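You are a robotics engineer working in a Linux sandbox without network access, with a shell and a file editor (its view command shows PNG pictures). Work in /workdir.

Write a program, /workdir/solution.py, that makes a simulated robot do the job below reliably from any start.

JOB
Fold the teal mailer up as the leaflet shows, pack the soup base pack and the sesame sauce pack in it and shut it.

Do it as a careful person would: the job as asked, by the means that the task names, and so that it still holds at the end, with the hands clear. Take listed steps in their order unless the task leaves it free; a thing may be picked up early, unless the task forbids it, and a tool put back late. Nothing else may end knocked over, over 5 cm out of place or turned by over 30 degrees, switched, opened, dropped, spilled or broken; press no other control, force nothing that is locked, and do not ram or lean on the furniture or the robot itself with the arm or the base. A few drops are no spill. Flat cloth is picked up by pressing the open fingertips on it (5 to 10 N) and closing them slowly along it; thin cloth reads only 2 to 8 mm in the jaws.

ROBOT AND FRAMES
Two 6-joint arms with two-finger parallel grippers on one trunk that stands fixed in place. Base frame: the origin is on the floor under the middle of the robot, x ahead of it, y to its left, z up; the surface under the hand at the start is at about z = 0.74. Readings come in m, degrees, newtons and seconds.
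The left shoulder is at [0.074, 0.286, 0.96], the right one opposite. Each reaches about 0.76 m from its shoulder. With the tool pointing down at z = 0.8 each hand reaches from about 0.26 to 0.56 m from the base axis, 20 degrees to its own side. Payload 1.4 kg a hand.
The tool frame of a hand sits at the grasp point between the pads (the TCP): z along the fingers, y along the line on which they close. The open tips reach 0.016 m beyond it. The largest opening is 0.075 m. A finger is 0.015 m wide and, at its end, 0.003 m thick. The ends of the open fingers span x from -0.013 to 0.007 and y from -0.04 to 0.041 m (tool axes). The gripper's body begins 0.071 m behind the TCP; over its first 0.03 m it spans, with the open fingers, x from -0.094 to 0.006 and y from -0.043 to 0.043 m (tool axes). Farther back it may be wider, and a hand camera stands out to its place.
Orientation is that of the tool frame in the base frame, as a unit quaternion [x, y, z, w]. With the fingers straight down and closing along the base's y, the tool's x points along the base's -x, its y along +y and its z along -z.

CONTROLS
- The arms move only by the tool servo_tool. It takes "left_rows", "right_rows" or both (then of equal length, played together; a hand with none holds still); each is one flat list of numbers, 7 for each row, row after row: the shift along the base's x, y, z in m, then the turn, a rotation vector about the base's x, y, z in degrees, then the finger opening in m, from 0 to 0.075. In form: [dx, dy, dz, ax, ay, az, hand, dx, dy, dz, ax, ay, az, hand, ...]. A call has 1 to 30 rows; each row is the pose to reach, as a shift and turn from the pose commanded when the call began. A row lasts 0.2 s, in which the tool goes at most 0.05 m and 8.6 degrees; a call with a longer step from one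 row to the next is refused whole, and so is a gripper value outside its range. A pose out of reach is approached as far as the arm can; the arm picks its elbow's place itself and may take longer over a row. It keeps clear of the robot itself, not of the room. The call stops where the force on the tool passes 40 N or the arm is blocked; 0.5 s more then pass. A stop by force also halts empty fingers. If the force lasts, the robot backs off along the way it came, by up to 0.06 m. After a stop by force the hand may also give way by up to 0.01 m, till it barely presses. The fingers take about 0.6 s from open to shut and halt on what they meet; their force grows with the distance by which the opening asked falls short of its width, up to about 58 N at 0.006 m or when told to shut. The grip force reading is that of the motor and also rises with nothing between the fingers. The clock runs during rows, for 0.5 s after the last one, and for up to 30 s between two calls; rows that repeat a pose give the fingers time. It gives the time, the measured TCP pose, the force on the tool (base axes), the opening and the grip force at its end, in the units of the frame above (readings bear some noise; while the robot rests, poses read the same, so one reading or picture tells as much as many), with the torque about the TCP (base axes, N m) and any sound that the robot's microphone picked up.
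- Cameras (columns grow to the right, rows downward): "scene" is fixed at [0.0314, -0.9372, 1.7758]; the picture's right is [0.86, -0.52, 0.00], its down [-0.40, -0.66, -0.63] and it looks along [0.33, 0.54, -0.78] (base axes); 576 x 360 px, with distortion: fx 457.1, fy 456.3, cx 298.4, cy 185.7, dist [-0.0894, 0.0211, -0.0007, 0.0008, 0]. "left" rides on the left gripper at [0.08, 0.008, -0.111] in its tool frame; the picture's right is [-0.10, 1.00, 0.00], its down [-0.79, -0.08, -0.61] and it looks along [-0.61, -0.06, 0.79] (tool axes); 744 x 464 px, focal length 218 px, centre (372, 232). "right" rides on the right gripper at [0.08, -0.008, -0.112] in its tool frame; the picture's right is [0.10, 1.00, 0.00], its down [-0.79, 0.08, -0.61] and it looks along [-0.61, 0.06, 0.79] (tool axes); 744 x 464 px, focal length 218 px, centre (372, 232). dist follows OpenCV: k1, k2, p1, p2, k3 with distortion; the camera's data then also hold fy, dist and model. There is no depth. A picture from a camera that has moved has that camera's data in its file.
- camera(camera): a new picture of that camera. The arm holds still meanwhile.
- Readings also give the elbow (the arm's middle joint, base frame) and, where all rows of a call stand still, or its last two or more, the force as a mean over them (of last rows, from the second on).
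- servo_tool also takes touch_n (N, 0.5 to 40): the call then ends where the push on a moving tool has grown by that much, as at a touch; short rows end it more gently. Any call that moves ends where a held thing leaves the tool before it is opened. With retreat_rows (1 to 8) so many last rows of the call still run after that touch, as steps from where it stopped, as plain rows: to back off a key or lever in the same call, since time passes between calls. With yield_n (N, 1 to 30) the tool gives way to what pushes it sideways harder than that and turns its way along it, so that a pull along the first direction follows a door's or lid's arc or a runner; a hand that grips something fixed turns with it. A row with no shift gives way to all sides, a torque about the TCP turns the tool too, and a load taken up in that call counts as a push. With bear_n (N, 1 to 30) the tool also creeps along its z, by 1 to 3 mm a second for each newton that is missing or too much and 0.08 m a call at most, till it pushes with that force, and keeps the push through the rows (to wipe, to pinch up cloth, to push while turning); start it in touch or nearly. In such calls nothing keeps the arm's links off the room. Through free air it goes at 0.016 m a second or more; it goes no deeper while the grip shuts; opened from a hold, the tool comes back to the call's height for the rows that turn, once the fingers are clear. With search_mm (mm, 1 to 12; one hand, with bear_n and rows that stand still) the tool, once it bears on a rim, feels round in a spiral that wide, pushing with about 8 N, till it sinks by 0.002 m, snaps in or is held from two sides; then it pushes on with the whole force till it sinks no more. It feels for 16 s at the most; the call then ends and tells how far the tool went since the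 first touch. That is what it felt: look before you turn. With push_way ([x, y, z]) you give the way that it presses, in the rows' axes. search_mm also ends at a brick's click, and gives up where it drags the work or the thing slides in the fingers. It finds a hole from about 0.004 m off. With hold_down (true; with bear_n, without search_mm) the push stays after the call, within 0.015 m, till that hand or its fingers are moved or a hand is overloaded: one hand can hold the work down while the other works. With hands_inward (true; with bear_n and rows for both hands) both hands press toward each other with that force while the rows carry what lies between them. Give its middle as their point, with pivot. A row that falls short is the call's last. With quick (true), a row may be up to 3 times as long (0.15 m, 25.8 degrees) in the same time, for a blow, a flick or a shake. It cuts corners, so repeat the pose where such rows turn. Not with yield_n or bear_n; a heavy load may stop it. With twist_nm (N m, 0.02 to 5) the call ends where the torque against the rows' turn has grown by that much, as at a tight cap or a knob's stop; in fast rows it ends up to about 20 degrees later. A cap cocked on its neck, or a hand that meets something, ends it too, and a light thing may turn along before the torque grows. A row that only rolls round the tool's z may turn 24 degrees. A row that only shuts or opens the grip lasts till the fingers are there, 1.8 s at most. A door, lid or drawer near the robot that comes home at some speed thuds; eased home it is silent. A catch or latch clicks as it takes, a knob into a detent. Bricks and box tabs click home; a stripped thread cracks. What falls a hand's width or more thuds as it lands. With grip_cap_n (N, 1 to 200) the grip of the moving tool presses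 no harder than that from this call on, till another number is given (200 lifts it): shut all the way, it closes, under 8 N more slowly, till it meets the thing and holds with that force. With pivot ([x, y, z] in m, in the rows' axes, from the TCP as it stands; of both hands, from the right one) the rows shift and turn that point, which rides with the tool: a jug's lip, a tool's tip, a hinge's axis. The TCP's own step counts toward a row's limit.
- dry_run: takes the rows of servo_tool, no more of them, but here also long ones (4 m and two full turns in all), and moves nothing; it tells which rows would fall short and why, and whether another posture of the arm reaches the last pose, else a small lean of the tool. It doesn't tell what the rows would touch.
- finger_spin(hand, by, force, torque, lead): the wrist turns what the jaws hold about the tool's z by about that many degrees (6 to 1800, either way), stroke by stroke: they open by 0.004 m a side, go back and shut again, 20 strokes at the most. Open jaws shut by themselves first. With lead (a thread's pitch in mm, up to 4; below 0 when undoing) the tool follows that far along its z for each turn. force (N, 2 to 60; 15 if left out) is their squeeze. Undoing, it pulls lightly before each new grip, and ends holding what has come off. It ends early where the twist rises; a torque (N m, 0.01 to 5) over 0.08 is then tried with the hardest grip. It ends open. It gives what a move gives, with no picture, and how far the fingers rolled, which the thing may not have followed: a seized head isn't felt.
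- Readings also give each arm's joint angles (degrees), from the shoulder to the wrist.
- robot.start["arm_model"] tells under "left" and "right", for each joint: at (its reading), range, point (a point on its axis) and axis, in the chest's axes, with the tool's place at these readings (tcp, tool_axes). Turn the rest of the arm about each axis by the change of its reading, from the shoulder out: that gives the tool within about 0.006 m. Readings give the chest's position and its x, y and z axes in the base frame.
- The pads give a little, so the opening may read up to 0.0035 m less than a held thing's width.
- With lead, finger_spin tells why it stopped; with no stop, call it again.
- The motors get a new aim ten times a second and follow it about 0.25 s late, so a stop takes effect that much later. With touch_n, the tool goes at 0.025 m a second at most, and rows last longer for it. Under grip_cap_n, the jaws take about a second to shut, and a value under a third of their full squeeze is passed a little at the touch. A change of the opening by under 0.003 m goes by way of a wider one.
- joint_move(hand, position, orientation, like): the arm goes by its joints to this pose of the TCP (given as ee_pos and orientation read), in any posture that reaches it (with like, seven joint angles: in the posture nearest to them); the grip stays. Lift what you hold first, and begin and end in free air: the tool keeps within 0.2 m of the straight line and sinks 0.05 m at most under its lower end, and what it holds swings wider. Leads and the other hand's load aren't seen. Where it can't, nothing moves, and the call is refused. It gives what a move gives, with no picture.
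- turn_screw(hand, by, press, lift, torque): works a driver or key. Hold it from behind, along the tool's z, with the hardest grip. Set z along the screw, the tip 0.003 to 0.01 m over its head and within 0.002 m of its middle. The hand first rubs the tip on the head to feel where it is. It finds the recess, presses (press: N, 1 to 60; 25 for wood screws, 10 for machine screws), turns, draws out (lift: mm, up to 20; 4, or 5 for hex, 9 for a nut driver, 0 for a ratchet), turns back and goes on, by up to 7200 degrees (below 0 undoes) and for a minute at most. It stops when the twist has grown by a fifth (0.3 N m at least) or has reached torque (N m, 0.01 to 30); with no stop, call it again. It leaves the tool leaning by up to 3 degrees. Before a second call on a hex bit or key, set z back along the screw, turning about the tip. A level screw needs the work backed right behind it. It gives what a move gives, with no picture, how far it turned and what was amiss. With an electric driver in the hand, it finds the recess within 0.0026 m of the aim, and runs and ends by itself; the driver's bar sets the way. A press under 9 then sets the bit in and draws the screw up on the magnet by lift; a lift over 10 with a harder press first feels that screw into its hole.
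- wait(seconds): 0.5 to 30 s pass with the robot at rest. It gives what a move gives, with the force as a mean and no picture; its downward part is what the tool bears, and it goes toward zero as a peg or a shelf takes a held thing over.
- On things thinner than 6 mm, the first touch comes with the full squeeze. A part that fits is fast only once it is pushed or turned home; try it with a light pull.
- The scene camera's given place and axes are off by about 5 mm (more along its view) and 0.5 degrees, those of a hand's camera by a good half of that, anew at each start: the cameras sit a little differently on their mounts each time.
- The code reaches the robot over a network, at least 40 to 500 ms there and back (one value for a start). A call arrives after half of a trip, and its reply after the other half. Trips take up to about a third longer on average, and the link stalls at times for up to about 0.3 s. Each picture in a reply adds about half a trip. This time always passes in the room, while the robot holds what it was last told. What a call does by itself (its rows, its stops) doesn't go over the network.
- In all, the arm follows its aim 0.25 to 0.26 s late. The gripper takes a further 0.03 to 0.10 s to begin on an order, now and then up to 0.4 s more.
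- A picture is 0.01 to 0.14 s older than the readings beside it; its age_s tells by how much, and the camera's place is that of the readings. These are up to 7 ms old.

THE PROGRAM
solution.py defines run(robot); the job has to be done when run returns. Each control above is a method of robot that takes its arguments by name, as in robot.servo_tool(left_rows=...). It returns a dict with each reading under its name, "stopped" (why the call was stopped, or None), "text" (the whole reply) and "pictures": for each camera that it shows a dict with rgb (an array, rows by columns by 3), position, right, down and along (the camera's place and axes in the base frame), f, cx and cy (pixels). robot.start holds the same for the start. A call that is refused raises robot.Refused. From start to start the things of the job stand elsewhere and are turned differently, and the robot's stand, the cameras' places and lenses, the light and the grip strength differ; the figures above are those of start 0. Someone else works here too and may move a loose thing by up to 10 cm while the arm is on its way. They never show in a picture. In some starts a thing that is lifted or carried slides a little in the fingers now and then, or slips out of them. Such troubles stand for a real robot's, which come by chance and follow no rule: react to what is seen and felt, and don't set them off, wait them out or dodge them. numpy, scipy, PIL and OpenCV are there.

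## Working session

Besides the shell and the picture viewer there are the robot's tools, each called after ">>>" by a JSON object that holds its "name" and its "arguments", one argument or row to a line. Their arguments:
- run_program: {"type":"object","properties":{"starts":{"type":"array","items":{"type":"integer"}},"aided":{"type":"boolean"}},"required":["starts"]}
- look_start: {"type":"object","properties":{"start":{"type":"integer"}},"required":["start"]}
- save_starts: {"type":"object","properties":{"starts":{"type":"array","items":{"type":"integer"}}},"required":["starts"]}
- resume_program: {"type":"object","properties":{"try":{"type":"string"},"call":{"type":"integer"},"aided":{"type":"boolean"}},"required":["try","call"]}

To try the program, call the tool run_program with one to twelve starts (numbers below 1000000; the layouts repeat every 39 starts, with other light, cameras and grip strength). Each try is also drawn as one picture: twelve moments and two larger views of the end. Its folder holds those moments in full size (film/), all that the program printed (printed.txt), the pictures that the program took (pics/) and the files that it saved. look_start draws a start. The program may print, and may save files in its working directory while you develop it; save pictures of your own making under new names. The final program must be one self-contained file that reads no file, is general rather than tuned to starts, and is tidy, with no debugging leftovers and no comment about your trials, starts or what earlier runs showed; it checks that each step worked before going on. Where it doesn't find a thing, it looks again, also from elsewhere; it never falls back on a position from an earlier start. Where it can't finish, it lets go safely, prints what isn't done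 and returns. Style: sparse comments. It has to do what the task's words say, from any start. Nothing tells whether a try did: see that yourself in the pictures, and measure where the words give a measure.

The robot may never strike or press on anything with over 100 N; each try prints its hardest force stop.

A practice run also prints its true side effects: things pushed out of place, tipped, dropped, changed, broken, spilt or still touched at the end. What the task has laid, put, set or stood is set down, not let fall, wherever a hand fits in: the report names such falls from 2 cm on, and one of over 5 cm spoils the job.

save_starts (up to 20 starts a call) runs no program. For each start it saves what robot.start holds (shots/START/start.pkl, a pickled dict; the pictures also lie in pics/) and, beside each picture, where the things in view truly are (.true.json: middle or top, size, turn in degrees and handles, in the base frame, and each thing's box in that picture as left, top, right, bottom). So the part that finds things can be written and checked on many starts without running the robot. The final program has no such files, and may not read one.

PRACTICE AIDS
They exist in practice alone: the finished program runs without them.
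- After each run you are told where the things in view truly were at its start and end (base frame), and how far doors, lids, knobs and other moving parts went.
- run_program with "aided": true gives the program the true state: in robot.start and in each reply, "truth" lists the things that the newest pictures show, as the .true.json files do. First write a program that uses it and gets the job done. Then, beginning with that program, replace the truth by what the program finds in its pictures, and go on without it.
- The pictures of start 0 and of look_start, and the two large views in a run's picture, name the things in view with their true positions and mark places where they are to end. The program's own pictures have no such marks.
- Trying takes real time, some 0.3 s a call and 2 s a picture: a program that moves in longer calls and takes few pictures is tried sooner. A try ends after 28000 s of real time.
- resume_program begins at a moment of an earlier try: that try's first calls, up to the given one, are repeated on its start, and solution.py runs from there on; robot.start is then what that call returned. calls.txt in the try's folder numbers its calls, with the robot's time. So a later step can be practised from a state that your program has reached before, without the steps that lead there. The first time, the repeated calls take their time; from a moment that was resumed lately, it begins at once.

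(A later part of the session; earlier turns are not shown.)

```bash
cd /workdir; ls; ./lb 79 | sed -E 's/\{[^}]*\}//g' | cut -c1-260 | head -150
```

```text
cal.pkl
comp.py
dev.py
devcal.pkl
dry.py
ed.py
fake.py
faults.py
fits.pkl
flat.py
fp.py
gaps.py
half.npy
held.pkl
hits.pkl
kin.py
lay.py
lb
lib.py
ll
mk.py
mkcal.py
o1.txt
o2.txt
old
old2
packs.pkl
pics
pk.py
pkt.py
pr.py
prim.py
rl.py
runs
scan.py
shots
show.py
solution.py
src
src0.py
start0
t1.py
tools.py
top.py
tr.py
v
start117 11:calibrate 88:pick 107:pick . . . . . 180:calibrate 250:front  277:crease  294:drag [L11 (351,-33,-139) e0.3,-0.2,0.2 fl=28 fr=79 ba=28 q0.86 tilt27] 311:back  327:drag 344:ears1  364:ears-1  387:side1 *  418:side-1 *  449:pack_i 449:pick 476:pack_i
start120 11:calibrate 88:pick 105:pick 122:pick 139:pick . . . . . . . . 236:calibrate 306:front  340:crease  359:back  375:drag 390:ears1  410:ears-1  433:side1 *  466:side-1 *  497:pack_i 497:pick 523:pack_i 523:pick 548:tuck  576:wing1  605:wing-1  634:lid 
start123 11:calibrate 90:pick 109:pick 126:pick . . . . . . 207:calibrate 279:front  308:crease  326:back  342:drag 359:ears1  379:ears-1  402:side1 *  434:side-1 *  468:pack_i 468:pick 493:pack_i 493:pick 520:tuck  545:wing1  576:wing-1  605:lid  <DONE 624 ti
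start126 11:calibrate 89:pick 106:pick 124:pick . . . . . . 203:calibrate 273:front  300:drag [L11 (380,-27,-134) e-0.3,-0.5,0.1 fl=28 fr=61 ba=28 q0.88 tilt28] 315:crease  333:back  349:drag 365:ears1  385:ears-1  408:side1 *  440:side-1 *  470:pack_i 470:pic
start128 11:calibrate 88:pick 106:pick 121:pick . . . . 184:calibrate 254:front  287:crease [L9 (348,-17,-138) e0.1,-0.1,-0.1 fl=27 fr=80 ba=27 q0.86 tilt27] 304:back  320:drag 337:ears1  357:ears-1  380:side1 *  412:side-1 *  443:pack_i 443:pick 471:pack_i 47
start131 11:calibrate 88:pick 107:rake 122:pick 141:pick . . . 195:calibrate 266:front  293:drag [L8 (381,-25,-133) e0.9,0.0,-0.1 fl=28 fr=64 ba=28 q0.89 tilt28] 310:crease [L9 (367,-12,-130) e0.7,-0.1,-0.3 fl=27 fr=79 ba=26 q0.85 tilt27] 330:back  346:drag 36
start132 11:calibrate 89:pick <sesame sauce pack has been moved> 113:pick 130:pick 149:pick 164:pick . . . . 227:calibrate 297:front  324:crease [L9 (418,-55,-137) e-1.0,0.5,0.2 fl=27 fr=78 ba=28 q0.86 tilt26] 342:drag [L10 (372,-17,-135) e-0.7,-0.5,0.2 fl=26 
start138 11:calibrate 88:pick 105:pick . . 149:calibrate 219:front  254:drag [L7 (383,-32,-133) e-0.4,-0.2,0.1 fl=28 fr=54 ba=28 q0.85 tilt27] 270:crease  290:back  306:drag 323:ears1  343:ears-1  366:side1 *  396:side-1 *  427:pack_i 427:pick 454:pack_i 454:p
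start144 11:calibrate 88:pick 108:pick . . . . 170:calibrate 241:front  274:crease  291:drag 306:back  322:drag 337:ears1  357:ears-1  380:side1 *  411:side-1 *  445:pack_i 445:pick 471:pack_i 471:pick 498:tuck  523:wing1  552:wing-1  581:lid  <DONE 599 time 1
start146 11:calibrate 88:pick 107:pick 124:pick 141:pick <!! 152 ['stopped in row 13 (right hand): held thing left tool; commanded pose is now measured one']> <stopped in row 13 (right hand): held thing left tool; commanded pose is now measured one> 167:pick .
start150 12:calibrate 90:pick 107:pick 124:pick . . . . . . 204:calibrate 275:front  302:crease [L11 (329,-29,-137) e-0.3,-0.7,-0.4 fl=25 fr=80 ba=25 q0.85 tilt25] 321:back  337:drag 354:ears1  374:drag 389:ears-1  412:side1 *  443:side-1 *  477:pack_i 477:pic
start155 11:calibrate 88:pick 106:pick <sesame sauce pack lies elsewhere> 114:pick . . . 167:calibrate 237:front  271:crease  289:drag 306:back  322:drag 337:ears1  357:ears-1  380:side1 *  413:side-1 *  446:pack_i 446:pick 471:pack_i 471:pick 498:tuck  523:wi
```

```bash
cd /workdir; ./ll 079 131 | cut -c1-300; wc -l src/*.py; cat ll lb
```

```text
== runs/079_start131
11 t11 calibrate  
  misfit 20 0.8 1.7
  gauge -7.6 -1.4 -0.9
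  look0 77 (334,-127,-68) err(0.0,0.0,0.0)  q 0.95 
88 t111 pick soup  (right,0,0) {'soup': (349, 140, 8, -9, 0), 'sesa': (649, 102, 8, 94, 0)} (346+139j,170)
99 t127 put_down soup  (420-450j,-23) (right,0,0)  
107 t141 rake sesam {'soup': (435, -447, 8, 158, 0), 'sesa': (649, 102, 8, 94, 0)} (646+98j,90)
122 t167 pick sesam (left,180,8) {'soup': (435, -447, 8, 158, 0), 'sesa': (539, 139, 8, 100, 0)} (533+133j,101)
134 t181 put_down sesam (395+15j,-40) (left,0,8)  
141 t190 pick sesam (right,180,8) {'soup': (435, -447, 8, 158, 0), 'sesa': (400, 18, 12, 140, 0)} (395+14j,140)
153 t206 put_down sesam (345-550j,-41) (right,0,8)  
  look1 164 (333,-126,-68) err(-0.8,1.2,0.1)  q 0.96 
164 t223 shove (349+41j,396-38j)  
  look2 173 (355,-197,-78) err(-0.1,0.4,-0.1)  q 0.91 
173 t241 shove (310-359j,250-231j)  
  look3 182 (354,-107,-101) err(-0.7,-0.2,-0.0)  q 0.97 
182 t258 shove (250-239j,244-97j)  
  look4 191 (392,-23,-124) err(-1.3,-0.3,0.3)  q 0.95 
  look5 195 (392,-21,-124) err(-1.4,1.6,0.4)  q 0.94 
195 t278 calibrate  
  misfit 40 1.0 1.8
  gauge -7.5 -1.9 -0.6
  look6 266 (392,-22,-124) err(0.0,0.0,0.0)  q 0.97 
266 t381 raise_front  
  look7 293 (398,-23,-124) err(0.6,0.7,0.0) fr=63 ba=28 q 0.77 
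293 t454 drag 375-22j -134  
  look8 310 (381,-25,-133) err(0.9,0.0,-0.1) fl=28 fr=64 ba=28 q 0.89 tilt28
310 t480 crease_front  
  look9 330 (367,-12,-130) err(0.7,-0.1,-0.3) fl=27 fr=79 ba=26 q 0.85 tilt27
330 t539 raise_back  
  look10 346 (365,-10,-130) err(0.6,-0.4,-0.0) fr=79 ba=81 q 0.91 
346 t596 drag 405-45j -94  
  look11 361 (407,-40,-94) err(0.9,0.6,-0.3) fr=82 ba=79 q 0.92 
361 t620 fold_ears 1  
  look12 381 (409,-42,-94) err(1.2,0.1,-0.3) fr=75 ba=71 fe+=87 be+=87 q 0.85 
381 t678 fold_ears -1  
  look13 404 (412,-40,-94) err(0.6,-0.1,-0.1) fr=76 ba=80 fe+=88 be+=87 fe-=89 be-=89(86) q 0.84 
404 t743 roll_side 1  
  !! 424 ['heard: click']
  look14 436 (413,-37,-93) err(0.4,0.2,0.0) fr=84 ba=91 o+=90 t+=77 i+=101 fe-=88 be-=88 q 0.78 
436 t803 roll_side -1  
  !! 455 ['heard: click']
  look15 467 (414,-41,-95) err(0.7,0.5,-0.3) fr=84 ba=91 o-=91 t-=81 i-=97 q 0.76 
467 t860 pack_in soup  0  
467 t860 pick soup  (right,180,8) {'soup': (435, -447, 8, 158, 0), 'sesa': (356, -545, 8, 139, 0)} (423-450j,158)
  look16 492 (410,-42,-96) err(-0.2,-0.8,-0.3) fr=84 ba=89 q 0.72 
492 t899 pack_in sesam 1  
492 t899 pick sesam (right,180,8) {'soup': (418, -36, 11, -95, 0), 'sesa': (356, -545, 8, 139, 0)} (344-548j,139)
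  look17 519 (411,-40,-96) err(0.8,0.7,-0.1) fr=84 ba=89 q 0.77 
519 t939 bend_tuck {'soup': (418, -36, 11, -95, 0), 'sesa': (414, -40, 28, -96, 0)} 
  look18 545 (415,-38,-95) err(1.0,2.0,-0.2) fr=83 ba=89 tu=74 q 0.72 
545 t994 bend_wing 1  
  look19 576 (415,-38,-95) err(0.5,0.9,-0.0) fr=84 ba=87 tu=73 w+=89 q 0.77 
576 t1073 bend_wing -1  
  look20 605 (415,-40,-95) err(0.5,0.2,-0.0) fr=84 ba=88 tu=72 w+=91 w-=89 q 0.74 
605 t1148 shut_lid  
  !! 612 ['stopped in row 15 (right hand): the held thing left the tool; the commanded pose is now the measured one']
  look21 626 (421,-38,-95) err(0.9,-0.3,-0.2) fr=91 ba=93 li=52 tu=58 w+=92 w-=89 q 0.74 
626 t1194 shut_lid  
  look22 649 (426,-39,-94) err(1.0,0.5,-0.3) fr=91 ba=93 li=52 tu=59 w+=91 w-=89 q 0.76 
649 t1249 shut_lid  
  PRINT Trying to shut the lid: a flap caught on the rim
658 t1274 back_off  
  look23 670 (428,-35,-91) err(1.2,0.5,-0.1) fr=91 ba=93 li=50 tu=72 w+=91 w-=89 q 0.73 
670 t1289 shut_lid  
QUIT
  245 src/a_arm.py
  116 src/b_mailer.py
  150 src/c_motion.py
  179 src/d_sight.py
  196 src/e_room.py
  168 src/f_eyes.py
  446 src/h_folds.py
  205 src/i_table.py
  160 src/j_job.py
 1865 total
#!/bin/bash
# ll [RUN] [START...]
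cd /workdir; r=$(ls runs | tail -1 | cut -c1-3); [ $# -gt 0 ] && { [ $1 != - ] && r=$1; shift; }
if [ $# -gt 0 ]; then ds=$(for s in "$@"; do echo runs/${r}_start$s; done); else ds=$(ls -d runs/${r}_*); fi
for d in $ds; do echo "== $d"; cat $d/log.txt; done
#!/usr/bin/env python3
"""brief logs: lb RUN [starts]"""
import sys,glob,re
r=sys.argv[1]; ds=[f'runs/{int(r):03d}_start{s}' for s in sys.argv[2:]] or sorted(glob.glob(f'runs/{int(r):03d}_*'),key=lambda d:int(d.split('start')[1]))
for d in ds:
    out=[]
    for l in open(d+'/log.txt').read().split('\n'):
        if not l.strip() or 'gauge' in l or 'back_off' in l: continue
        if m:=re.match(r'\s+look(\d+) (\d+) (\S+) (?:err\((\S+)\))?(.*) q ([\d. ]*)(tilt\d+)?',l):
            e=max(abs(float(x)) for x in m[4].split(',')) if m[4] else 0; q=[float(x) for x in m[6].split()]
            if e>3 or len(q)!=1 or min(q)<0.62 or (m[7] and int(m[7][4:])>3): out.append(f'[L{m[1]} {m[3]} e{m[4]} {m[5].strip()} q{m[6].strip()} {m[7] or ""}]')
            else:
                new=dict(re.findall(r'(\S+)=(\S+)',m[5])); ch=' '.join(f'{k}={v}' for k,v in new.items() if abs(int(v.split('(')[0])-int(old.get(k,'0').split('(')[0]))>12)
                old=new
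                if ch: out.append('{'+ch+'}')
        elif m:=re.match(r'(\d+) t\d+ (\w+) ?(\S*)',l):
            if m[2]=='calibrate': old={}
            if m[2]=='put_down': continue
            out.append('.' if m[2]=='shove' else f"{m[1]}:{m[2].split('_')[-1] if m[2] not in ('crease_front','pack_in') else m[2][:6]}{m[3] if m[3] in ('1','-1') else ''}")
        elif 'misfit' in l:
            if float(l.split()[-1])>3: out.append('mis'+l.split()[-1])
        elif 'heard: click' in l and len(l)<32: out.append('*')
        else: out.append('<'+re.sub(r'PRINT Trying to [^:]*: | hand out of reach, approached as far as the arm can|the ','',l.strip())[:100]+'>')
        old=locals().get('old',{})
    print(d[9:],' '.join(out))
```

```bash
cd /workdir; cat src/h_folds.py
```

```text
def edgewise(s, tilt, pitch=0.0):
    """Box frame: the jaws close along y, and the hand leans out toward its camera on side s."""
    return rot("x", pitch) @ rot("y", s * tilt) @ facing((0, 0, -1), (s, 0, 0))


def across(s, tilt, pitch=0.0):
    """Box frame: the jaws close along x, the camera is in front, and the hand leans out to side s."""
    return rot("x", pitch) @ rot("y", s * tilt) @ facing((0, 0, -1), (0, -1, 0))


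def on_front(x, fold, height, outside=0.0, tipped=0.0):
    """A point of the front wall, with the floor tipped up about its back crease."""
    return vec(x, WALL_Y, CARD / 2) + rot("x", -tipped) @ (rot("x", -fold) @ (0, -height, -outside) - (0, 2 * WALL_Y, 0))


class Folder(Eyes):
    """The folds. Side s is +1 for the box's right side and the right hand, -1 for the left ones."""

    def __init__(self, robot):
        super().__init__(robot)
        self.locked = set()

    def at(self, tip, R, opening=0.0, finger=0, force=NO_FORCE, torque=NO_FORCE):
        """A pose given in the box frame, by the middle of the fingertips or the tip of one finger (+1 or -1)."""
        B, origin = self.mailer.frame()
        offset = TIP + (0, finger * (opening / 2 + 1.5), 0)
        return Pose(origin + B @ (tip - R @ offset), B @ R, opening, B @ force, B @ torque)

    def front_pad_at(self, point, R, opening, force=NO_FORCE, depth=0.0):
        finger = -np.sign(R[1, 1])
        return self.at(point + R @ (0, 1.5 * finger, depth), R, opening, finger, force)

    def pin(self, hand, x, y, R, force, opening=0.0):
        self.go(hand, self.at((x, y, 22), R, opening))
        self.go(hand, self.eased(hand, self.at((x, y, 5), R, opening, force=(0, 0, -force))), step=9)

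    def pinch(self, hand):
        self.grip(hand, 0, rest=4)
        if not 0.8 < self.opening(hand) < 7:
            raise Failed("the card is not between the fingers")

    def on_wall(self, s, x, tilt, fold, height=28.0, opening=0.0, down=0.0, tipped=0.0):
        return self.at(on_front(s * x, fold, height, 0, tipped), edgewise(s, tilt, 90 - fold - tipped), opening,
                       force=(0, 0, -down))

    def take_front(self, s, x, tilt):
        """Pinches the front wall and sets the floor down. Returns the hand's pose as a function of the wall's fold."""
        hand, pose = HAND[s], partial(self.on_wall, s, x, tilt)
        fold, tipped = np.clip(self.mailer["front"] + 2, 50, 85), self.mailer["floor"]
        self.approach(hand, pose(fold, 85, 40, tipped=tipped))
        self.go(hand, pose(fold, 28, 28, tipped=tipped), step=12)
        self.settle(hand)
        self.pinch(hand)
        if tipped:
            self.go(hand, pose(max(fold, 65), tipped=tipped / 2), pose(max(fold, 70)), step=12)
            self.mailer = self.mailer.rocked(False)
        return pose

    def leave_front(self, s, pose, fold):
        self.go(HAND[s], pose(fold), pose(fold, opening=28), rest=2)
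        self.go(HAND[s], pose(fold, 105, 28))

    def drag(self, z, yaw):
        """Slides the mailer to a place by its front wall. If it tips back when let go, it recoils a little."""
        def slack(s):
            arm = self.arms[HAND[s]]
            body = np.concatenate(arm.parts(self.on_wall(s, -15, 8, 80))[:2])
            return min(arm.slack(arm.aim(self.on_wall(s, -15, 8, 75, 85))), (body[:, 0].min() - SHELF) / 3)

        s, recoil = max(MARK, key=slack), 18j * spin(yaw) * (self.mailer["floor"] > 0)
        pose = self.take_front(s, -15, 8)
        self.mailer = self.mailer.placed(z + recoil, yaw)
        self.go(HAND[s], pose(83), step=15, swing=4)
        self.leave_front(s, pose, 83)

    def raise_front(self):
        """With the back wall pinned, pries the front edge up, pinches it and lays the floor down under it."""
        x, wall, holding = -45, -FRONT_EDGE - WALL_Y, edgewise(1, 15, -14)

        def pry(tipped, push=6.0, lift=2.5, reach=wall, above=0.0, down=0.0):
            R = rot("z", np.interp(tipped, (9, 12), (5, -4))) @ edgewise(
                -1, np.interp(tipped, (3, 9, 25, 44), (-6, 22, 22, 10)), 5 + 0.3 * tipped)
            force = rot("x", -tipped) @ (0, push, min(tipped / 8, 1.2 + tipped / 32, lift) - down)
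            return self.front_pad_at(on_front(x, 0, reach, 0.5, tipped) + (0, 0, above) + 5 * R[:, 0], R, 66, force)

        def under(tipped, reach=wall, force=NO_FORCE):
            R = edgewise(-1, 0, np.interp(tipped, (12, 30), (22, 30)))
            return self.front_pad_at(on_front(x, 0, reach, 1.5, tipped), R, 60, rot("x", -tipped) @ force, 28)

        def held(tipped, slope, down=0.0):
            return self.front_pad_at(on_front(x, slope - tipped, wall, 0, tipped), edgewise(-1, 0, 90 - slope), 0,
                                     rot("x", -tipped) @ (0, 0, -down), 28)

        self.enter({"left": pry(0, 0, reach=72, above=70), "right": self.at((x + 10, 98, 80), holding)})
        self.pin("right", x + 10, 98, holding, 18)
        for _ in range(4 * (self.mailer["back"] < 12)):
            self.go("left", pry(0, 0, reach=70, above=40), pry(0, 0, reach=63, above=6), step=15)
            self.settle("left")
            self.go("left", pry(0, 0, reach=62, down=1.5), pry(0, 2, down=2), pry(0, down=2.5), step=5, rest=1)
            self.go("left", *map(pry, (3, 5, 7, 9, 12, 16, 20, 26, 32, 38, 44)))
            if self.miss("left") @ unit(pry(44, lift=0).force) < 13:
                self.go("left", pry(32, 6, 1.6), pry(24, 4, 0.8), pry(18, 3, 0.3), pry(16, 0, 0), pry(16, 0, 0, 78), step=20)
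                break
            self.go("left", pry(30, 0, 0, 85))
        low = np.clip(self.mailer["back"] - 4, 12, 30)
        self.go("left", under(low, 85), under(low, 60), under(low, force=(0, 3, 0)), step=15)
        self.go("left", *(under(tipped, force=(0, np.interp(tipped, (17, 55), (2.5, 0.3)), 1.3))
                          for tipped in (18, 24, 32, 40, 50, 60) if tipped > low), step=12)
        self.go("left", held(65, 65, -1.3), step=12)
        self.pinch("left")
        self.rise("right", 30)
        self.go("right", self.at((40, 130, 60), holding), self.at((200, 150, 110), holding))
        beyond = [pose for pose in (held(0, fold, 3) for fold in (100, 105, 110)) if self.reaches("left", [pose], 0)]
        self.go("left", held(50, 68), held(34, 74, 2), held(17, 84, 3), held(0, 95, 3), *beyond, step=10)
        self.wait(20)
        self.go("left", held(0, 80), held(0, 65))
        self.grip("left", 40)
        self.go("left", self.on_wall(-1, -x, 0, 65, 85, 40))
        self.mailer = self.mailer.but(dict(front=62, back=28, floor=0))

    def crease_front(self):
        """Bends the front wall far over, so that it stays up."""
        pose = self.take_front(1, -15, 8)
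        self.go("right", *(pose(fold, down=2.5) for fold in (80, 100, 120, 146)), step=10, swing=5)
        self.wait(25)
        self.go("right", pose(120, down=1.5), pose(100, down=0.5))
        self.leave_front(1, pose, 85)
        self.mailer = self.mailer.but(dict(front=80))

    def raise_back(self):
        """With the left side flap pinned, swings the back wall and the lid far over with a finger."""
        holding, pushing = rot("z", 35) @ edgewise(-1, 42), rot("z", 45) @ edgewise(1, 50)
        start = max(self.mailer["back"], 22)

        def behind(fold, off=6.0, push=0.0, out=0.0):
            tip = spot("back", (45, 232, -off), {"back": fold}) + (out, out, 0)
            return self.at(tip, pushing, force=push * rot("x", fold)[:, 2])

        self.enter({"left": self.at((-188, 8, 80), holding, 36), "right": behind(max(start, 55), 28, out=70)})
        self.pin("left", -188, 8, holding, 16, 36)
        self.go("right", behind(start, 28, out=50), behind(start, 28))
        self.go("right", *(behind(fold, push=1.1) for fold in np.linspace(start + 2, 148, 12)), step=20)
        self.wait(25)
        self.go("right", *(behind(fold, push=(fold - 80) / 55) for fold in (130, 115, 100, 85)),
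                behind(78, 20), behind(78, 20, out=70))
        self.rise("left", 60)
        self.mailer = self.mailer.but(dict(back=79, floor=0))

    def prop(self, s, fold, x=55.0, off=7.0):
        """The pose of a finger that reaches in from side s to behind the lid."""
        return self.at(spot("back", (s * x, 232, -off), {"back": fold}), facing((-s, 0.3, -0.35), (0, -1, 0)))

    def prop_lid(self, s, fold):
        """Pushes the lid and the back wall upright. Returns the finger's way out."""
        prop = partial(self.prop, s)
        self.go(HAND[s], prop(100, 200), prop(55, 160, 15), prop(55, off=15))
        self.go(HAND[s], prop(70), prop(80), prop(fold), step=15)
        return [prop(75), prop(75, 170), prop(90, 220)]

    def fold_ears(self, s):
        """Starts each ear of one side with a fingertip, then squeezes both far in between the jaws."""
        hand, holder, holding, R, hinge_y = HAND[s], HAND[-s], edgewise(-s, 20), edgewise(s, 42), 54.5

        def rear(fold, push=1.8, z=13.0, out=0.0):
            tip = s * (EAR_X + 35 * cos(fold) + 3 * sin(fold) + out), hinge_y + 9 * cos(fold) - 35 * sin(fold), z
            return self.at(tip, across(s, 56), force=(-s * push * sin(fold), -push * cos(fold), 0))

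        def near(fold, push=1.8, z=17.0, out=0.0):
            tip = s * (EAR_X + 46.6 * cos(fold) - 8 + out), 46.6 * sin(fold) - hinge_y - 3, z
            return self.at(tip, R, np.interp(fold, (0, 65), (46, 20)), -np.sign(R[1, 1]),
                           (-s * push * sin(fold), push * cos(fold), 0))

        def both(fold, push=0.0):
            opening = min(WIDE, 2 * (hinge_y - 32 * sin(fold)) - 3 + 6 * cos(fold))
            return self.at((s * (EAR_X + 32 * cos(fold) + 5), 0, 17), R, opening, force=(-s * push, 0, 0))

        self.enter({holder: self.at((-s * 45, -10, 80), holding, 36), hand: rear(-25, 0, 70, 55)})
        self.pin(holder, -s * 45, -10, holding, 18, 36)
        self.go(hand, rear(-25, 0, out=35), rear(-25, 0), step=15)
        self.go(hand, rear(0, 0), *map(rear, (15, 30, 45, 60, 75)), step=8)
        self.go(hand, rear(55, 1), rear(40, 0), rear(40, 0, 20, 50), near(-15, 0, 37, 50), near(-15, 0, out=30),
                near(-15, 0), step=15)
        self.go(hand, near(0, 0), *map(near, (15, 30, 45, 60, 66)), step=8)
        self.go(hand, near(50, 1), near(30, 0), near(20, 0), near(20, 0, out=30), self.at((s * 150, 0, 17), R, WIDE),
                step=15)
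        self.go(hand, both(20), both(40, 2), both(60, 3), both(80, 3.5), both(100, 3.5), both(120, 3), both(135, 3),
                both(144, 3), step=6)
        self.wait(10)
        self.go(hand, both(120, 1.5), both(90), self.at((s * 150, 0, 17), R, 45), self.at((s * 150, 0, 90), R, 45),
                step=15)
        if self.mailer["back ear" + MARK[-s]] > 45:
            self.go(hand, *self.prop_lid(s, 83))
        self.rise(holder, 100)
        self.mailer = self.mailer.but({"front ear" + MARK[s]: 85, "back ear" + MARK[s]: 85})

    def roll_side(self, s):
        """Lifts the side flap to upright, rolls it over the ears and presses its tab home."""
        hand, holder, y = HAND[s], HAND[-s], -28

        def held(fold, height=28.0, opening=0.0, tipped=0.0, down=0.0):
            if -s in self.locked:
                tip, R = vec(-s * 85, -26, height), across(-s, 0, 20)
            else:
                tip, R = on_front(-35 * s, fold, height), edgewise(-s, 28, 90 - fold)
            tipping, pivot = rot("y", -s * tipped), vec(-s * OUTER_X, 0, 0)
            return self.at(pivot + tipping @ (tip - pivot), tipping @ R, opening, force=(0, 0, -down))

        def finger(x, z, tilt, opening=0.0, force=(0, 0), pitch=12.0):
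            R = across(s, tilt, pitch)
            return self.at((s * x, y, z), R, opening, -s * np.sign(R[0, 1]), (s * force[0], 0, force[1]))

        def lead(wall, rolled, push):
            R, t = folded({"outer+": wall, "top+": rolled / 2, "inner+": rolled / 2})["inner+"]
            (x, _, z), force = R @ (np.interp(wall, (30, 90), (190, 197)), 0, -2) + t, push * R[:, 2]
            up = force[2] if wall + rolled < 180 else np.interp(wall + rolled, (180, 220), (-3, -4.5))
            return finger(x, z, np.interp(rolled, (20, 90, 130, 160), (45, 15, 5, 1)) + (90 - wall) * (rolled > 70),
                          np.interp(rolled, (12, 60, 90, 115, 130, 145, 160), (0, 72, 68, 56, 46, 36, 25)),
                          (min(force[0], 0), up), np.interp(wall, (30, 90), (12, 20)))

        self.heard, curled = "", self.mailer.curl(s) > 75
        astride = lead(np.clip(self.mailer["outer" + MARK[s]], 35, 70), 100, 0)
        self.enter({holder: held(80, 85, 40), hand: backed(astride, 70) if curled else finger(245, 60, 45)})
        self.go(holder, held(80, 28, 30), step=12)
        self.settle(holder)
        self.grip(holder, 0, rest=4)
        if curled:
            self.move({holder: [held(90), held(90, down=12)], hand: [astride]}, step=10)
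            self.go(hand, lead(72, 106, 3), lead(90, 108, 3), step=6)
        else:
            self.move({holder: [held(88, tipped=7, down=1)], hand: [finger(235, 14, 45)]}, step=15)
            self.go(hand, finger(192, 14, 45), step=15)
            self.move({holder: [held(90), held(90, down=12)], hand: [lead(20, 8, 1.2)]}, step=10)
            self.go(hand, *(lead(wall, 12, 1.5) for wall in range(30, 91, 10)), step=12)
            self.go(hand, *(lead(90, rolled, 3.2) for rolled in (25, 40, 55, 70, 80)), step=6)
        self.go(holder, held(93), held(93, opening=30), rest=2)
        self.go(holder, held(93, 110, 30), self.prop(-s, 115, 160))
        way_out = self.prop_lid(-s, 90)
        self.go(hand, *(lead(90, rolled, 3) for rolled in (90, 100, 115, 130, 145, 160)[2 * curled:]), step=6)
        home = self.seat_tab(s, y)
        self.grip(hand, 36 if home else 70, grip_cap_n=200)
        self.rise(hand, 75)
        self.move({holder: way_out, hand: [self.at((s * 170, y, 130), across(s, 20, 20), WIDE)]})
        if not home:
            raise Failed("the tab did not click")
        self.mailer = self.mailer.but({name + MARK[s]: fold for name, fold in ROLLED.items()})
        self.locked.add(s)

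    def seat_tab(self, s, y):
        hand = HAND[s]

        def clamp(tilt, down=0.0, twist=0.0):
            return self.at((s * 85, y, 18), across(s, tilt, 20), force=(0, 0, -down), torque=(0, -s * twist, 0))

        self.go(hand, clamp(1, 2), rest=4, step=3)
        for tilt in (5, 0, 6):
            if self.opening(hand) > 11:
                self.go(hand, clamp(tilt), rest=2, swing=2)
        if not 7 < self.opening(hand) < 11:
            return "click" in self.heard
        self.go(hand, clamp(0, 8), grip_cap_n=20)
        for tilt, twist in ((-3, 0.6), (-6, 0.9), (-9, 1.0), (-12, 1.2), (-15, 1.3), (-18, 1.4)):
            if "click" not in self.heard:
                self.go(hand, clamp(tilt, 10, twist), swing=2)
        self.go(hand, clamp(0))
        return "click" in self.heard

    def hold_box(self, s):
        pose = self.take_front(s, 35, 28)
        self.go(HAND[s], pose(84), pose(84, down=12))
        return pose

    def bend_tuck(self, s=1):
        """Takes the tuck flap loosely between the jaws, from the side, and rolls it over."""
        hand, holding = HAND[s], self.hold_box(-s)

        def fork(fold, opening, out=0.0, twist=0.0, lead=0.0):
            dip, tip = np.interp(fold, (10, 50), (27, 12)), (s * (50 + out), 245 + out / 4, 1.5)
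            R = facing((-s * cos(dip), out / 700, -sin(dip)), rot("x", fold + lead)[:, 2])
            return self.at(spot("tuck", tip, dict(back=88, lid=2, tuck=fold)), R, opening, 0, (0, 8 * twist, 0),
                           (twist, 0, 0))

        start = max(self.mailer["tuck"], 0)
        self.enter({hand: fork(45, 40, 110)})
        self.go(hand, fork(start, 40, 70))
        self.go(hand, fork(start, 40), step=15)
        self.settle(hand)
        self.grip(hand, 3, rest=4)
        self.go(hand, *(fork(fold, np.interp(fold, (0, 60), (3, 7)), 0, 0.2, min(10, fold / 6))
                        for fold in range(15, 121, 15) if fold > start), swing=5)
        self.wait(6)
        self.go(hand, fork(100, 11, twist=0.1), fork(72, 16), fork(72, 24), rest=2)
        self.go(hand, fork(72, 24, 70), fork(72, 24, 130))
        self.leave_front(-s, holding, 84)
        self.mailer = self.mailer.but(dict(tuck=73))

    def bend_wing(self, s):
        """Turns the wing forward in a pinch, then squeezes it toward the lid."""
        hand, holding = HAND[s], self.hold_box(-s)
        sideways = rot("z", s * 4) @ facing((-s * cos(20), 0, -sin(20)), (0, 0, 1))

        def turned(fold, opening=0.0, out=0.0, twist=0.0):
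            R = rot("z", -s * fold) @ edgewise(s, 60)
            tip = spot("wing+", (103, 166, 1.5), {"back": 88, "wing+": fold}) * (s, 1, 1)
            return self.at(tip - out * R[:, 2], R, opening, torque=(0, 0, -s * twist))

        def squeezed(fold, push=0.0, out=0.0):
            x, y, z = spot("wing+", (112, 165, -np.interp(fold, (0, 90), (5, 1))),
                           {"back": np.interp(fold, (60, 120), (88, 90)), "wing+": fold})
            force = -push * vec(s * sin(fold), cos(fold) * np.interp(fold, (90, 140), (1, 0)), 0)
            return self.at((s * (x + out), y, z), sideways, 52 - y + np.interp(fold, (20, 105, 140), (29, 24, 0)),
                           -np.sign(sideways[1, 1]), force)

        start = self.mailer["wing" + MARK[s]]
        if start < 25:
            self.enter({hand: turned(start, 40, 90)})
            self.go(hand, turned(start, 40), step=15)
            self.pinch(hand)
            self.go(hand, *(turned(fold, twist=0.13) for fold in (25, 42, 60, 76)), swing=5)
            self.wait(5)
            self.go(hand, turned(60, twist=0.06), turned(40), turned(40, 24), rest=2)
            self.go(hand, turned(40, 24, 60), turned(10, 24, 100), self.at((s * 180, 20, 150), across(s, 60), 40),
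                    squeezed(20, out=50))
            start = 42
        else:
            self.enter({hand: squeezed(start - 22, out=70)})
        self.go(hand, squeezed(start - 22), step=15)
        self.go(hand, *(squeezed(fold, np.interp(fold, (start - 4, start + 38, 120), (0, 3.7, 5.5)))
                        for fold in np.linspace(start - 7, 122, 7)), step=6)
        self.insist(hand)
        self.go(hand, squeezed(138, 5.5), squeezed(153, 4), step=3)
        self.wait(10)
        self.go(hand, squeezed(130, 1.5), squeezed(100), self.at((s * 85, 26, 118), sideways, 70), step=8, rest=2)
        self.go(hand, self.at((s * 150, 26, 118), sideways, 70))
        self.leave_front(-s, holding, 84)
        self.mailer = self.mailer.but({"wing" + MARK[s]: 91})

    def shut_lid(self, s=1):
        """Forks the corner of lid and tuck flap, which bends the flap in, swings both down and presses them home."""
        hand = HAND[s]

        def fork(fold, inset, opening, pitch, moment=0.0, inward=0.0, above=0.0):
            (lid, t), R = folded(dict(back=91, lid=fold))["lid"], edgewise(s, 22, pitch)
            return self.at(lid @ (s * 3, TUCK_Y - inset, -2) + t + (0, 0, above), R, opening, np.sign(R[1, 1]),
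                           1000 * moment / (TUCK_Y - LID_Y - inset) * lid[:, 2] - inward * lid[:, 1])

        def swing(fold):
            stage = np.interp(fold, (start, 58, 76), (0, 58, 76))
            lag = np.interp(stage, (0, 30, 60, 76), (9, 20, 22, 27))
            moment = np.interp(fold - start, (0, 14 + start / 2, 60), (0, 0.19, 0.17))
            return fork(fold, np.interp(stage, (0, 30), (13, 19)), 30, fold - lag, moment, np.interp(stage, (25, 55), (3.3, 1.3)))

        start = np.clip(self.mailer["lid"], 0, 52)
        pitch, lean = start - 9, start + 1.6 * (self.mailer["back"] - 91)
        entry = [fork(lean - 5, -46, 46, pitch + 12), fork(lean - 6, -18, 46, pitch + 6)]
        if self.mailer["tuck"] < 50:
            raise Failed("the tuck flap has unfolded")
        self.approach(hand, entry[0])
        # A push along a half-shut lid would slide the box away, so the other hand stands behind it.
        behind = [self.at((-s * x, y, 44), across(-s, 50)) for x, y in ((130, 85), (0, 80), (0, 58))]
        if start > 15:
            self.enter({HAND[-s]: behind[0]})
            self.go(HAND[-s], *behind[1:], step=12)
        self.go(hand, entry[1], step=15)
        self.settle(hand)
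        self.go(hand, fork(lean - 7, 5, 46, pitch + 1, inward=2.6), fork(lean - 4, 13, 40, pitch, inward=3.3), step=5)
        if self.miss(hand)[2] > 7:
            self.go(hand, *entry[::-1], step=12)
            raise Failed("a finger came down on the lid's edge")
        self.go(hand, *map(swing, np.linspace(start, 58, 9)), step=8)
        self.go(hand, *map(swing, (64, 70, 76)), step=4)
        if self.miss(hand)[2] > 13:
            self.go(hand, swing(58), fork(42, 19, 40, 21), fork(38, -46, 40, 21), step=12)
            self.mailer = self.mailer.but(dict(lid=40))
            raise Failed("a flap caught on the rim")
        self.go(hand, fork(77, 19, 33, 35, 0.17), fork(80, 19, 33, 10, 0.17), fork(82, 19, 33, -3, 0.17), swing=4)
        self.go(hand, *(self.eased(hand, fork(91, 19, 33, -3, moment)) for moment in (0.25, 0.6, 1.0)), step=5)
        self.wait(10)
        self.go(hand, fork(90, 19, 33, -3), fork(85, 19, 33, -3, above=90), step=10)
        if start > 15:
            self.go(HAND[-s], *behind[1::-1])
        self.mailer = self.mailer.but(dict(back=90, lid=90, tuck=89))


class Rehearsal(Folder):
    """Goes through a fold without moving, to tell where on the table it can be done."""

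    def __init__(self, job, fold, ideal):
        vars(self).update(vars(job), goal=dict(job.goal), locked=set(job.locked), mailer=job.mailer.placed(*ideal))
        self.ideal, self.card, self.poses = ideal, np.concatenate(self.mailer.polygons()), {}
        fold(self)

    def move(self, paths, **_):
        for name, path in paths.items():
            self.poses.setdefault(name, []).extend(path)
            self.goal[name] = path[-1]

    def enter(self, poses):
        self.move({name: [pose] for name, pose in poses.items()})

    def approach(self, name, pose):
        self.go(name, pose)

    def reaches(self, *_):
        return False

    def miss(self, name):
        return np.zeros(3)

    def succeed(self, *_):
        return True

    settle = wait = pinch = seat_tab = succeed

    def margins(self, z, yaw):
        """For each place, the least slack of a joint or, at 3 mm a degree, of the room on the table."""
        turned = spin(yaw - self.ideal[1])[:, None]
        margins = [26 - 2 * np.abs(np.angle(turned, deg=True))]

        def moved(points):
            return raised(z[:, None] + turned * (flatten(points) - self.ideal[0]), points[:, 2])

        def clear(points):
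            return Floorplan.read(self.table.clear, flatten(moved(points)) - 0.45 * points[:, 2])

        room = [clear(self.card) - 10, Floorplan.read(self.table.on_table, z[:, None]) - 40]
        for name, poses in self.poses.items():
            arm, (p, R, _, force, _) = self.arms[name], map(np.array, zip(*poses))
            q = arm.solve(moved(p), raised(turned[..., None] * (R[:, 0] + 1j * R[:, 1]), R[:, 2]).swapaxes(-1, -2))
            margins.append(arm.slack(q + [arm.aim(pose) for pose in poses] - arm.solve(p, R)))
            hands = np.array([np.concatenate(arm.parts(pose)[:5]) for pose in poses])
            hand, low = np.concatenate(hands), hands[hands[..., 2] < 135]
            bearing = np.r_[(p + R @ TIP)[force[:, 2] < -8], hands[(hands[..., 2] < 4) & (force[:, 2:] < -1)]]
            room += [moved(low[ConvexHull(low[:, :2]).vertices])[..., 0] - SHELF - 8,
                     clear(hand[ConvexHull(hand).vertices]) - 10,
                     Floorplan.read(self.table.on_table, flatten(moved(bearing))) - 8]
        return np.concatenate(margins + [part / 3 for part in room], 1).min(1)

    def better_place(self, place):
        """A place to which the mailer should be moved first, or None."""
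        x, y, yaw = np.mgrid[-70:71:10, -80:61:10, -18:19:3].reshape(3, -1)
        z, yaw = np.r_[place[0], self.ideal[0] + x + 1j * y], np.r_[place[1], self.ideal[1] + yaw]
        margins = self.margins(z, yaw)
        best = np.argmax(np.minimum(margins, 9) - np.hypot(np.abs(z - self.ideal[0]) / 25, wrap(yaw - self.ideal[1]) / 8))
        return (z[best], yaw[best]) if margins[0] < min(1, margins[best] - 3) else None
```

```bash
cd /workdir; python3 tr.py 79 131 603 670 | cut -c1-260; cat tr.py; ls runs/079_start131 runs/079_start131/pics | tail -50
```

```text
606 enter r(3,53,202) m(-0,0,-1) F(-1,2,0) o46 l(-417,-157,191) m(1,1,1) F(-0,-0,-0) o74 | tu=72 w+=91 w-=88 t+=80 ba=87 t-=79 be+=89 i+=99 o+=90 be-=89 i-=100 
607 shut_li r(2,51,178) m(-1,0,2) F(4,-8,-3) o46 | 
608 settle r(2,52,178) m(-1,1,1) F(-1,0,1) o46 | 
609 settle r(4,49,173) m(1,-1,-4) F(-2,4,2) o46 | tu=76 
610 settle r(3,51,179) m(-0,0,3) F(-4,5,2) o46 | tu=73 
611 shut_li r(3,39,148) m(0,-6,-1) F(5,-9,0) o40 | tu=108 li=4 
612 shut_li r(2,-18,120) m(0,0,0) F(3,-1,1) o30 | x=-2 y=2 tu=102 li=41 fr=84 fe+=89 ba=91 
613 shut_li r(2,-38,87) m(-1,-8,-8) F(-1,0,5) o30 | tu=85 li=68 fe-=89 
614 shut_li r(3,-42,67) m(-0,-4,-3) F(1,-2,3) o30 | y=5 tu=81 fr=91 li=80 
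615 shut_li r(4,-48,72) m(1,-1,-3) F(4,-4,3) o34 | tu=68 li=84 
616 shut_li r(2,-48,68) m(-1,0,6) F(1,-2,16) o33 | tu=44 li=86 
618 shut_li r(6,-52,153) m(3,-5,-8) F(0,-0,-4) o34 | tu=58 li=53 
619 enter l(-190,-37,150) m(-2,-2,0) F(-0,-0,-0) o74 r(194,-8,147) m(3,-3,-3) F(0,1,1) o75 | o-=90 
623 enter l(-118,-58,221) m(3,2,-4) F(0,1,-1) o74 r(128,-41,223) m(-0,-1,-2) F(0,1,0) o75 | 
627 enter r(2,-74,133) m(-1,1,-1) F(2,-0,2) o46 l(-414,-165,194) m(2,2,4) F(1,0,1) o74 | y=-1 
628 enter l(-131,88,47) m(-1,3,3) F(0,-6,1) o0 | x=-0 
629 shut_li l(-1,57,40) m(-1,-1,-4) F(1,4,-1) o0 | 
630 shut_li r(1,-53,121) m(-2,0,1) F(-3,1,-1) o46 | tu=65 
631 settle r(2,-53,120) m(-1,0,-0) F(-1,-1,-0) o46 | 
632 settle r(3,-54,119) m(-0,-0,-1) F(-1,0,-2) o46 | 
633 settle r(4,-54,119) m(1,-1,-1) F(-1,-1,-2) o46 | 
634 shut_li r(8,-35,98) m(5,-3,-4) F(-0,-3,1) o41 | tu=98 li=55 
635 shut_li r(9,-31,95) m(6,-1,-1) F(1,-3,2) o30 | x=2 y=3 li=61 
636 shut_li r(7,-39,71) m(4,-1,1) F(1,-3,4) o30 | y=6 tu=86 li=77 
637 shut_li r(7,-49,73) m(4,-2,-2) F(1,-3,1) o34 | tu=70 li=83 
638 shut_li r(6,-48,68) m(3,-0,6) F(-1,0,15) o33 | tu=45 li=86 
640 shut_li r(6,-48,158) m(3,-0,-3) F(-0,-1,-2) o34 | li=53 tu=58 
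641 shut_li l(-130,85,45) m(-0,-0,1) F(1,-9,2) o0 | 
642 enter l(-187,-38,148) m(0,-1,-2) F(0,2,-1) o75 r(190,-2,151) m(-1,2,1) F(-0,1,0) o75 | 
646 enter l(-120,-62,224) m(-0,-1,-1) F(-1,0,-0) o75 r(128,-40,224) m(-1,-0,-1) F(-0,1,-1) o75 | 
650 enter r(3,-74,135) m(-0,1,1) F(1,-0,1) o46 l(-417,-166,191) m(1,1,1) F(1,-1,2) o75 | y=-1 
651 enter l(-132,83,44) m(-2,-2,-0) F(0,-3,-1) o0 | 
652 shut_li l(-1,57,41) m(-1,-1,-3) F(2,7,-2) o0 | 
653 shut_li r(2,-54,121) m(-1,-1,1) F(2,-3,2) o46 | tu=64 
654 settle r(3,-54,121) m(-0,0,1) F(0,-1,1) o46 | 
655 shut_li r(6,-33,96) m(3,-2,-6) F(0,-2,1) o40 | y=1 tu=98 li=56 
656 shut_li r(6,-30,96) m(3,-0,1) F(-1,1,2) o30 | ya=2 tu=103 li=58 
657 shut_li r(-2,-28,96) m(-5,10,26) F(5,-7,14) o30 | x=-3 y=9 
658 shut_li r(5,-58,162) m(2,1,-6) F(0,0,-1) o40 | y=7 li=52 tu=72 
659 back_of l(-4,62,40) m(-4,4,-4) F(-1,1,-0) o30 | x=-1 y=5 
660 back_of l(-53,57,87) m(0,-1,-2) F(1,6,-1) o30 | x=-3 y=-1 
661 back_of r(6,-58,164) m(3,0,-5) F(-0,-0,-0) o70 | 
662 back_of r(30,-81,224) m(1,1,-4) F(0,-0,-4) o70 | 
663 enter l(-187,-39,149) m(1,0,-1) F(-1,4,-2) o75 r(191,-14,149) m(0,-1,-1) F(-0,-1,0) o74 | 
667 enter l(-121,-65,225) m(0,-0,0) F(-1,-6,-2) o75 r(127,-49,223) m(-2,-1,-2) F(-1,4,2) o74 | 
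"""tr.py RUN START FROM TO: trace of calls in the box frame"""
from src0 import *
r,s,a,b=map(int,sys.argv[1:5])
def short(k): return ''.join(w[0] for w in k.split()) + k[-1] if ' ' in k else k[0] + k[-1] if k[-1] in '+-' else k[:2]
f=lambda v:','.join(f'{x:.0f}' for x in v); last={}
for c in calls(r,s):
    if a<=c['n']<=b:
        B,o=Mailer(c['mailer']).frame(); out=[]; T=dict(c['truth'][0])
        for h in c['hands']:
            G,P=Pose(*c['goal'][h]),Pose(*c['pose'][h]); tip=lambda P:B.T@(P.p+P.R@TIP-o)
            out.append(f"{h[0]}({f(tip(P))}) m({f(tip(P)-tip(G))}) F({f(B.T@c['reply'][h+'_wrist_force'])}) o{P.opening:.0f}")
        if 'x' in T and c['gauge']:
            z=c['gauge'][0]+c['gauge'][1]*complex(T['x'],T['y']); d=B.T@(vec(z.real,z.imag,0)-o); T.update(x=d[0],y=d[1],yaw=wrap(T['yaw']+np.angle(c['gauge'][1],deg=True)-c['mailer']['yaw']))
        ch={k:v for k,v in T.items() if abs(v-last.get(k,0))>1.8}; last.update(ch)
        print(c['n'],c['at'][0].split(':')[0][:7],*out,'|',*[f'{short(k)}={v:.0f}' for k,v in ch.items()],c['truth'][1] if len(sys.argv)>5 else '')
573_right.json
573_right.png
595_left.json
595_left.png
596_right.json
596_right.png
599_left.json
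599_left.png
600_right.json
600_right.png
628_left.json
628_left.png
629_right.json
629_right.png
632_left.json
632_left.png
633_right.json
633_right.png
658_left.json
658_left.png
659_right.json
659_right.png
662_left.json
662_left.png
663_right.json
663_right.png
680_left.json
680_left.png
681_right.json
681_right.png
684_left.json
684_left.png
685_right.json
685_right.png
703_left.json
703_left.png
704_right.json
704_right.png
707_left.json
707_left.png
708_right.json
708_right.png
725_left.json
725_left.png
726_right.json
726_right.png
729_left.json
729_left.png
730_right.json
730_right.png
```

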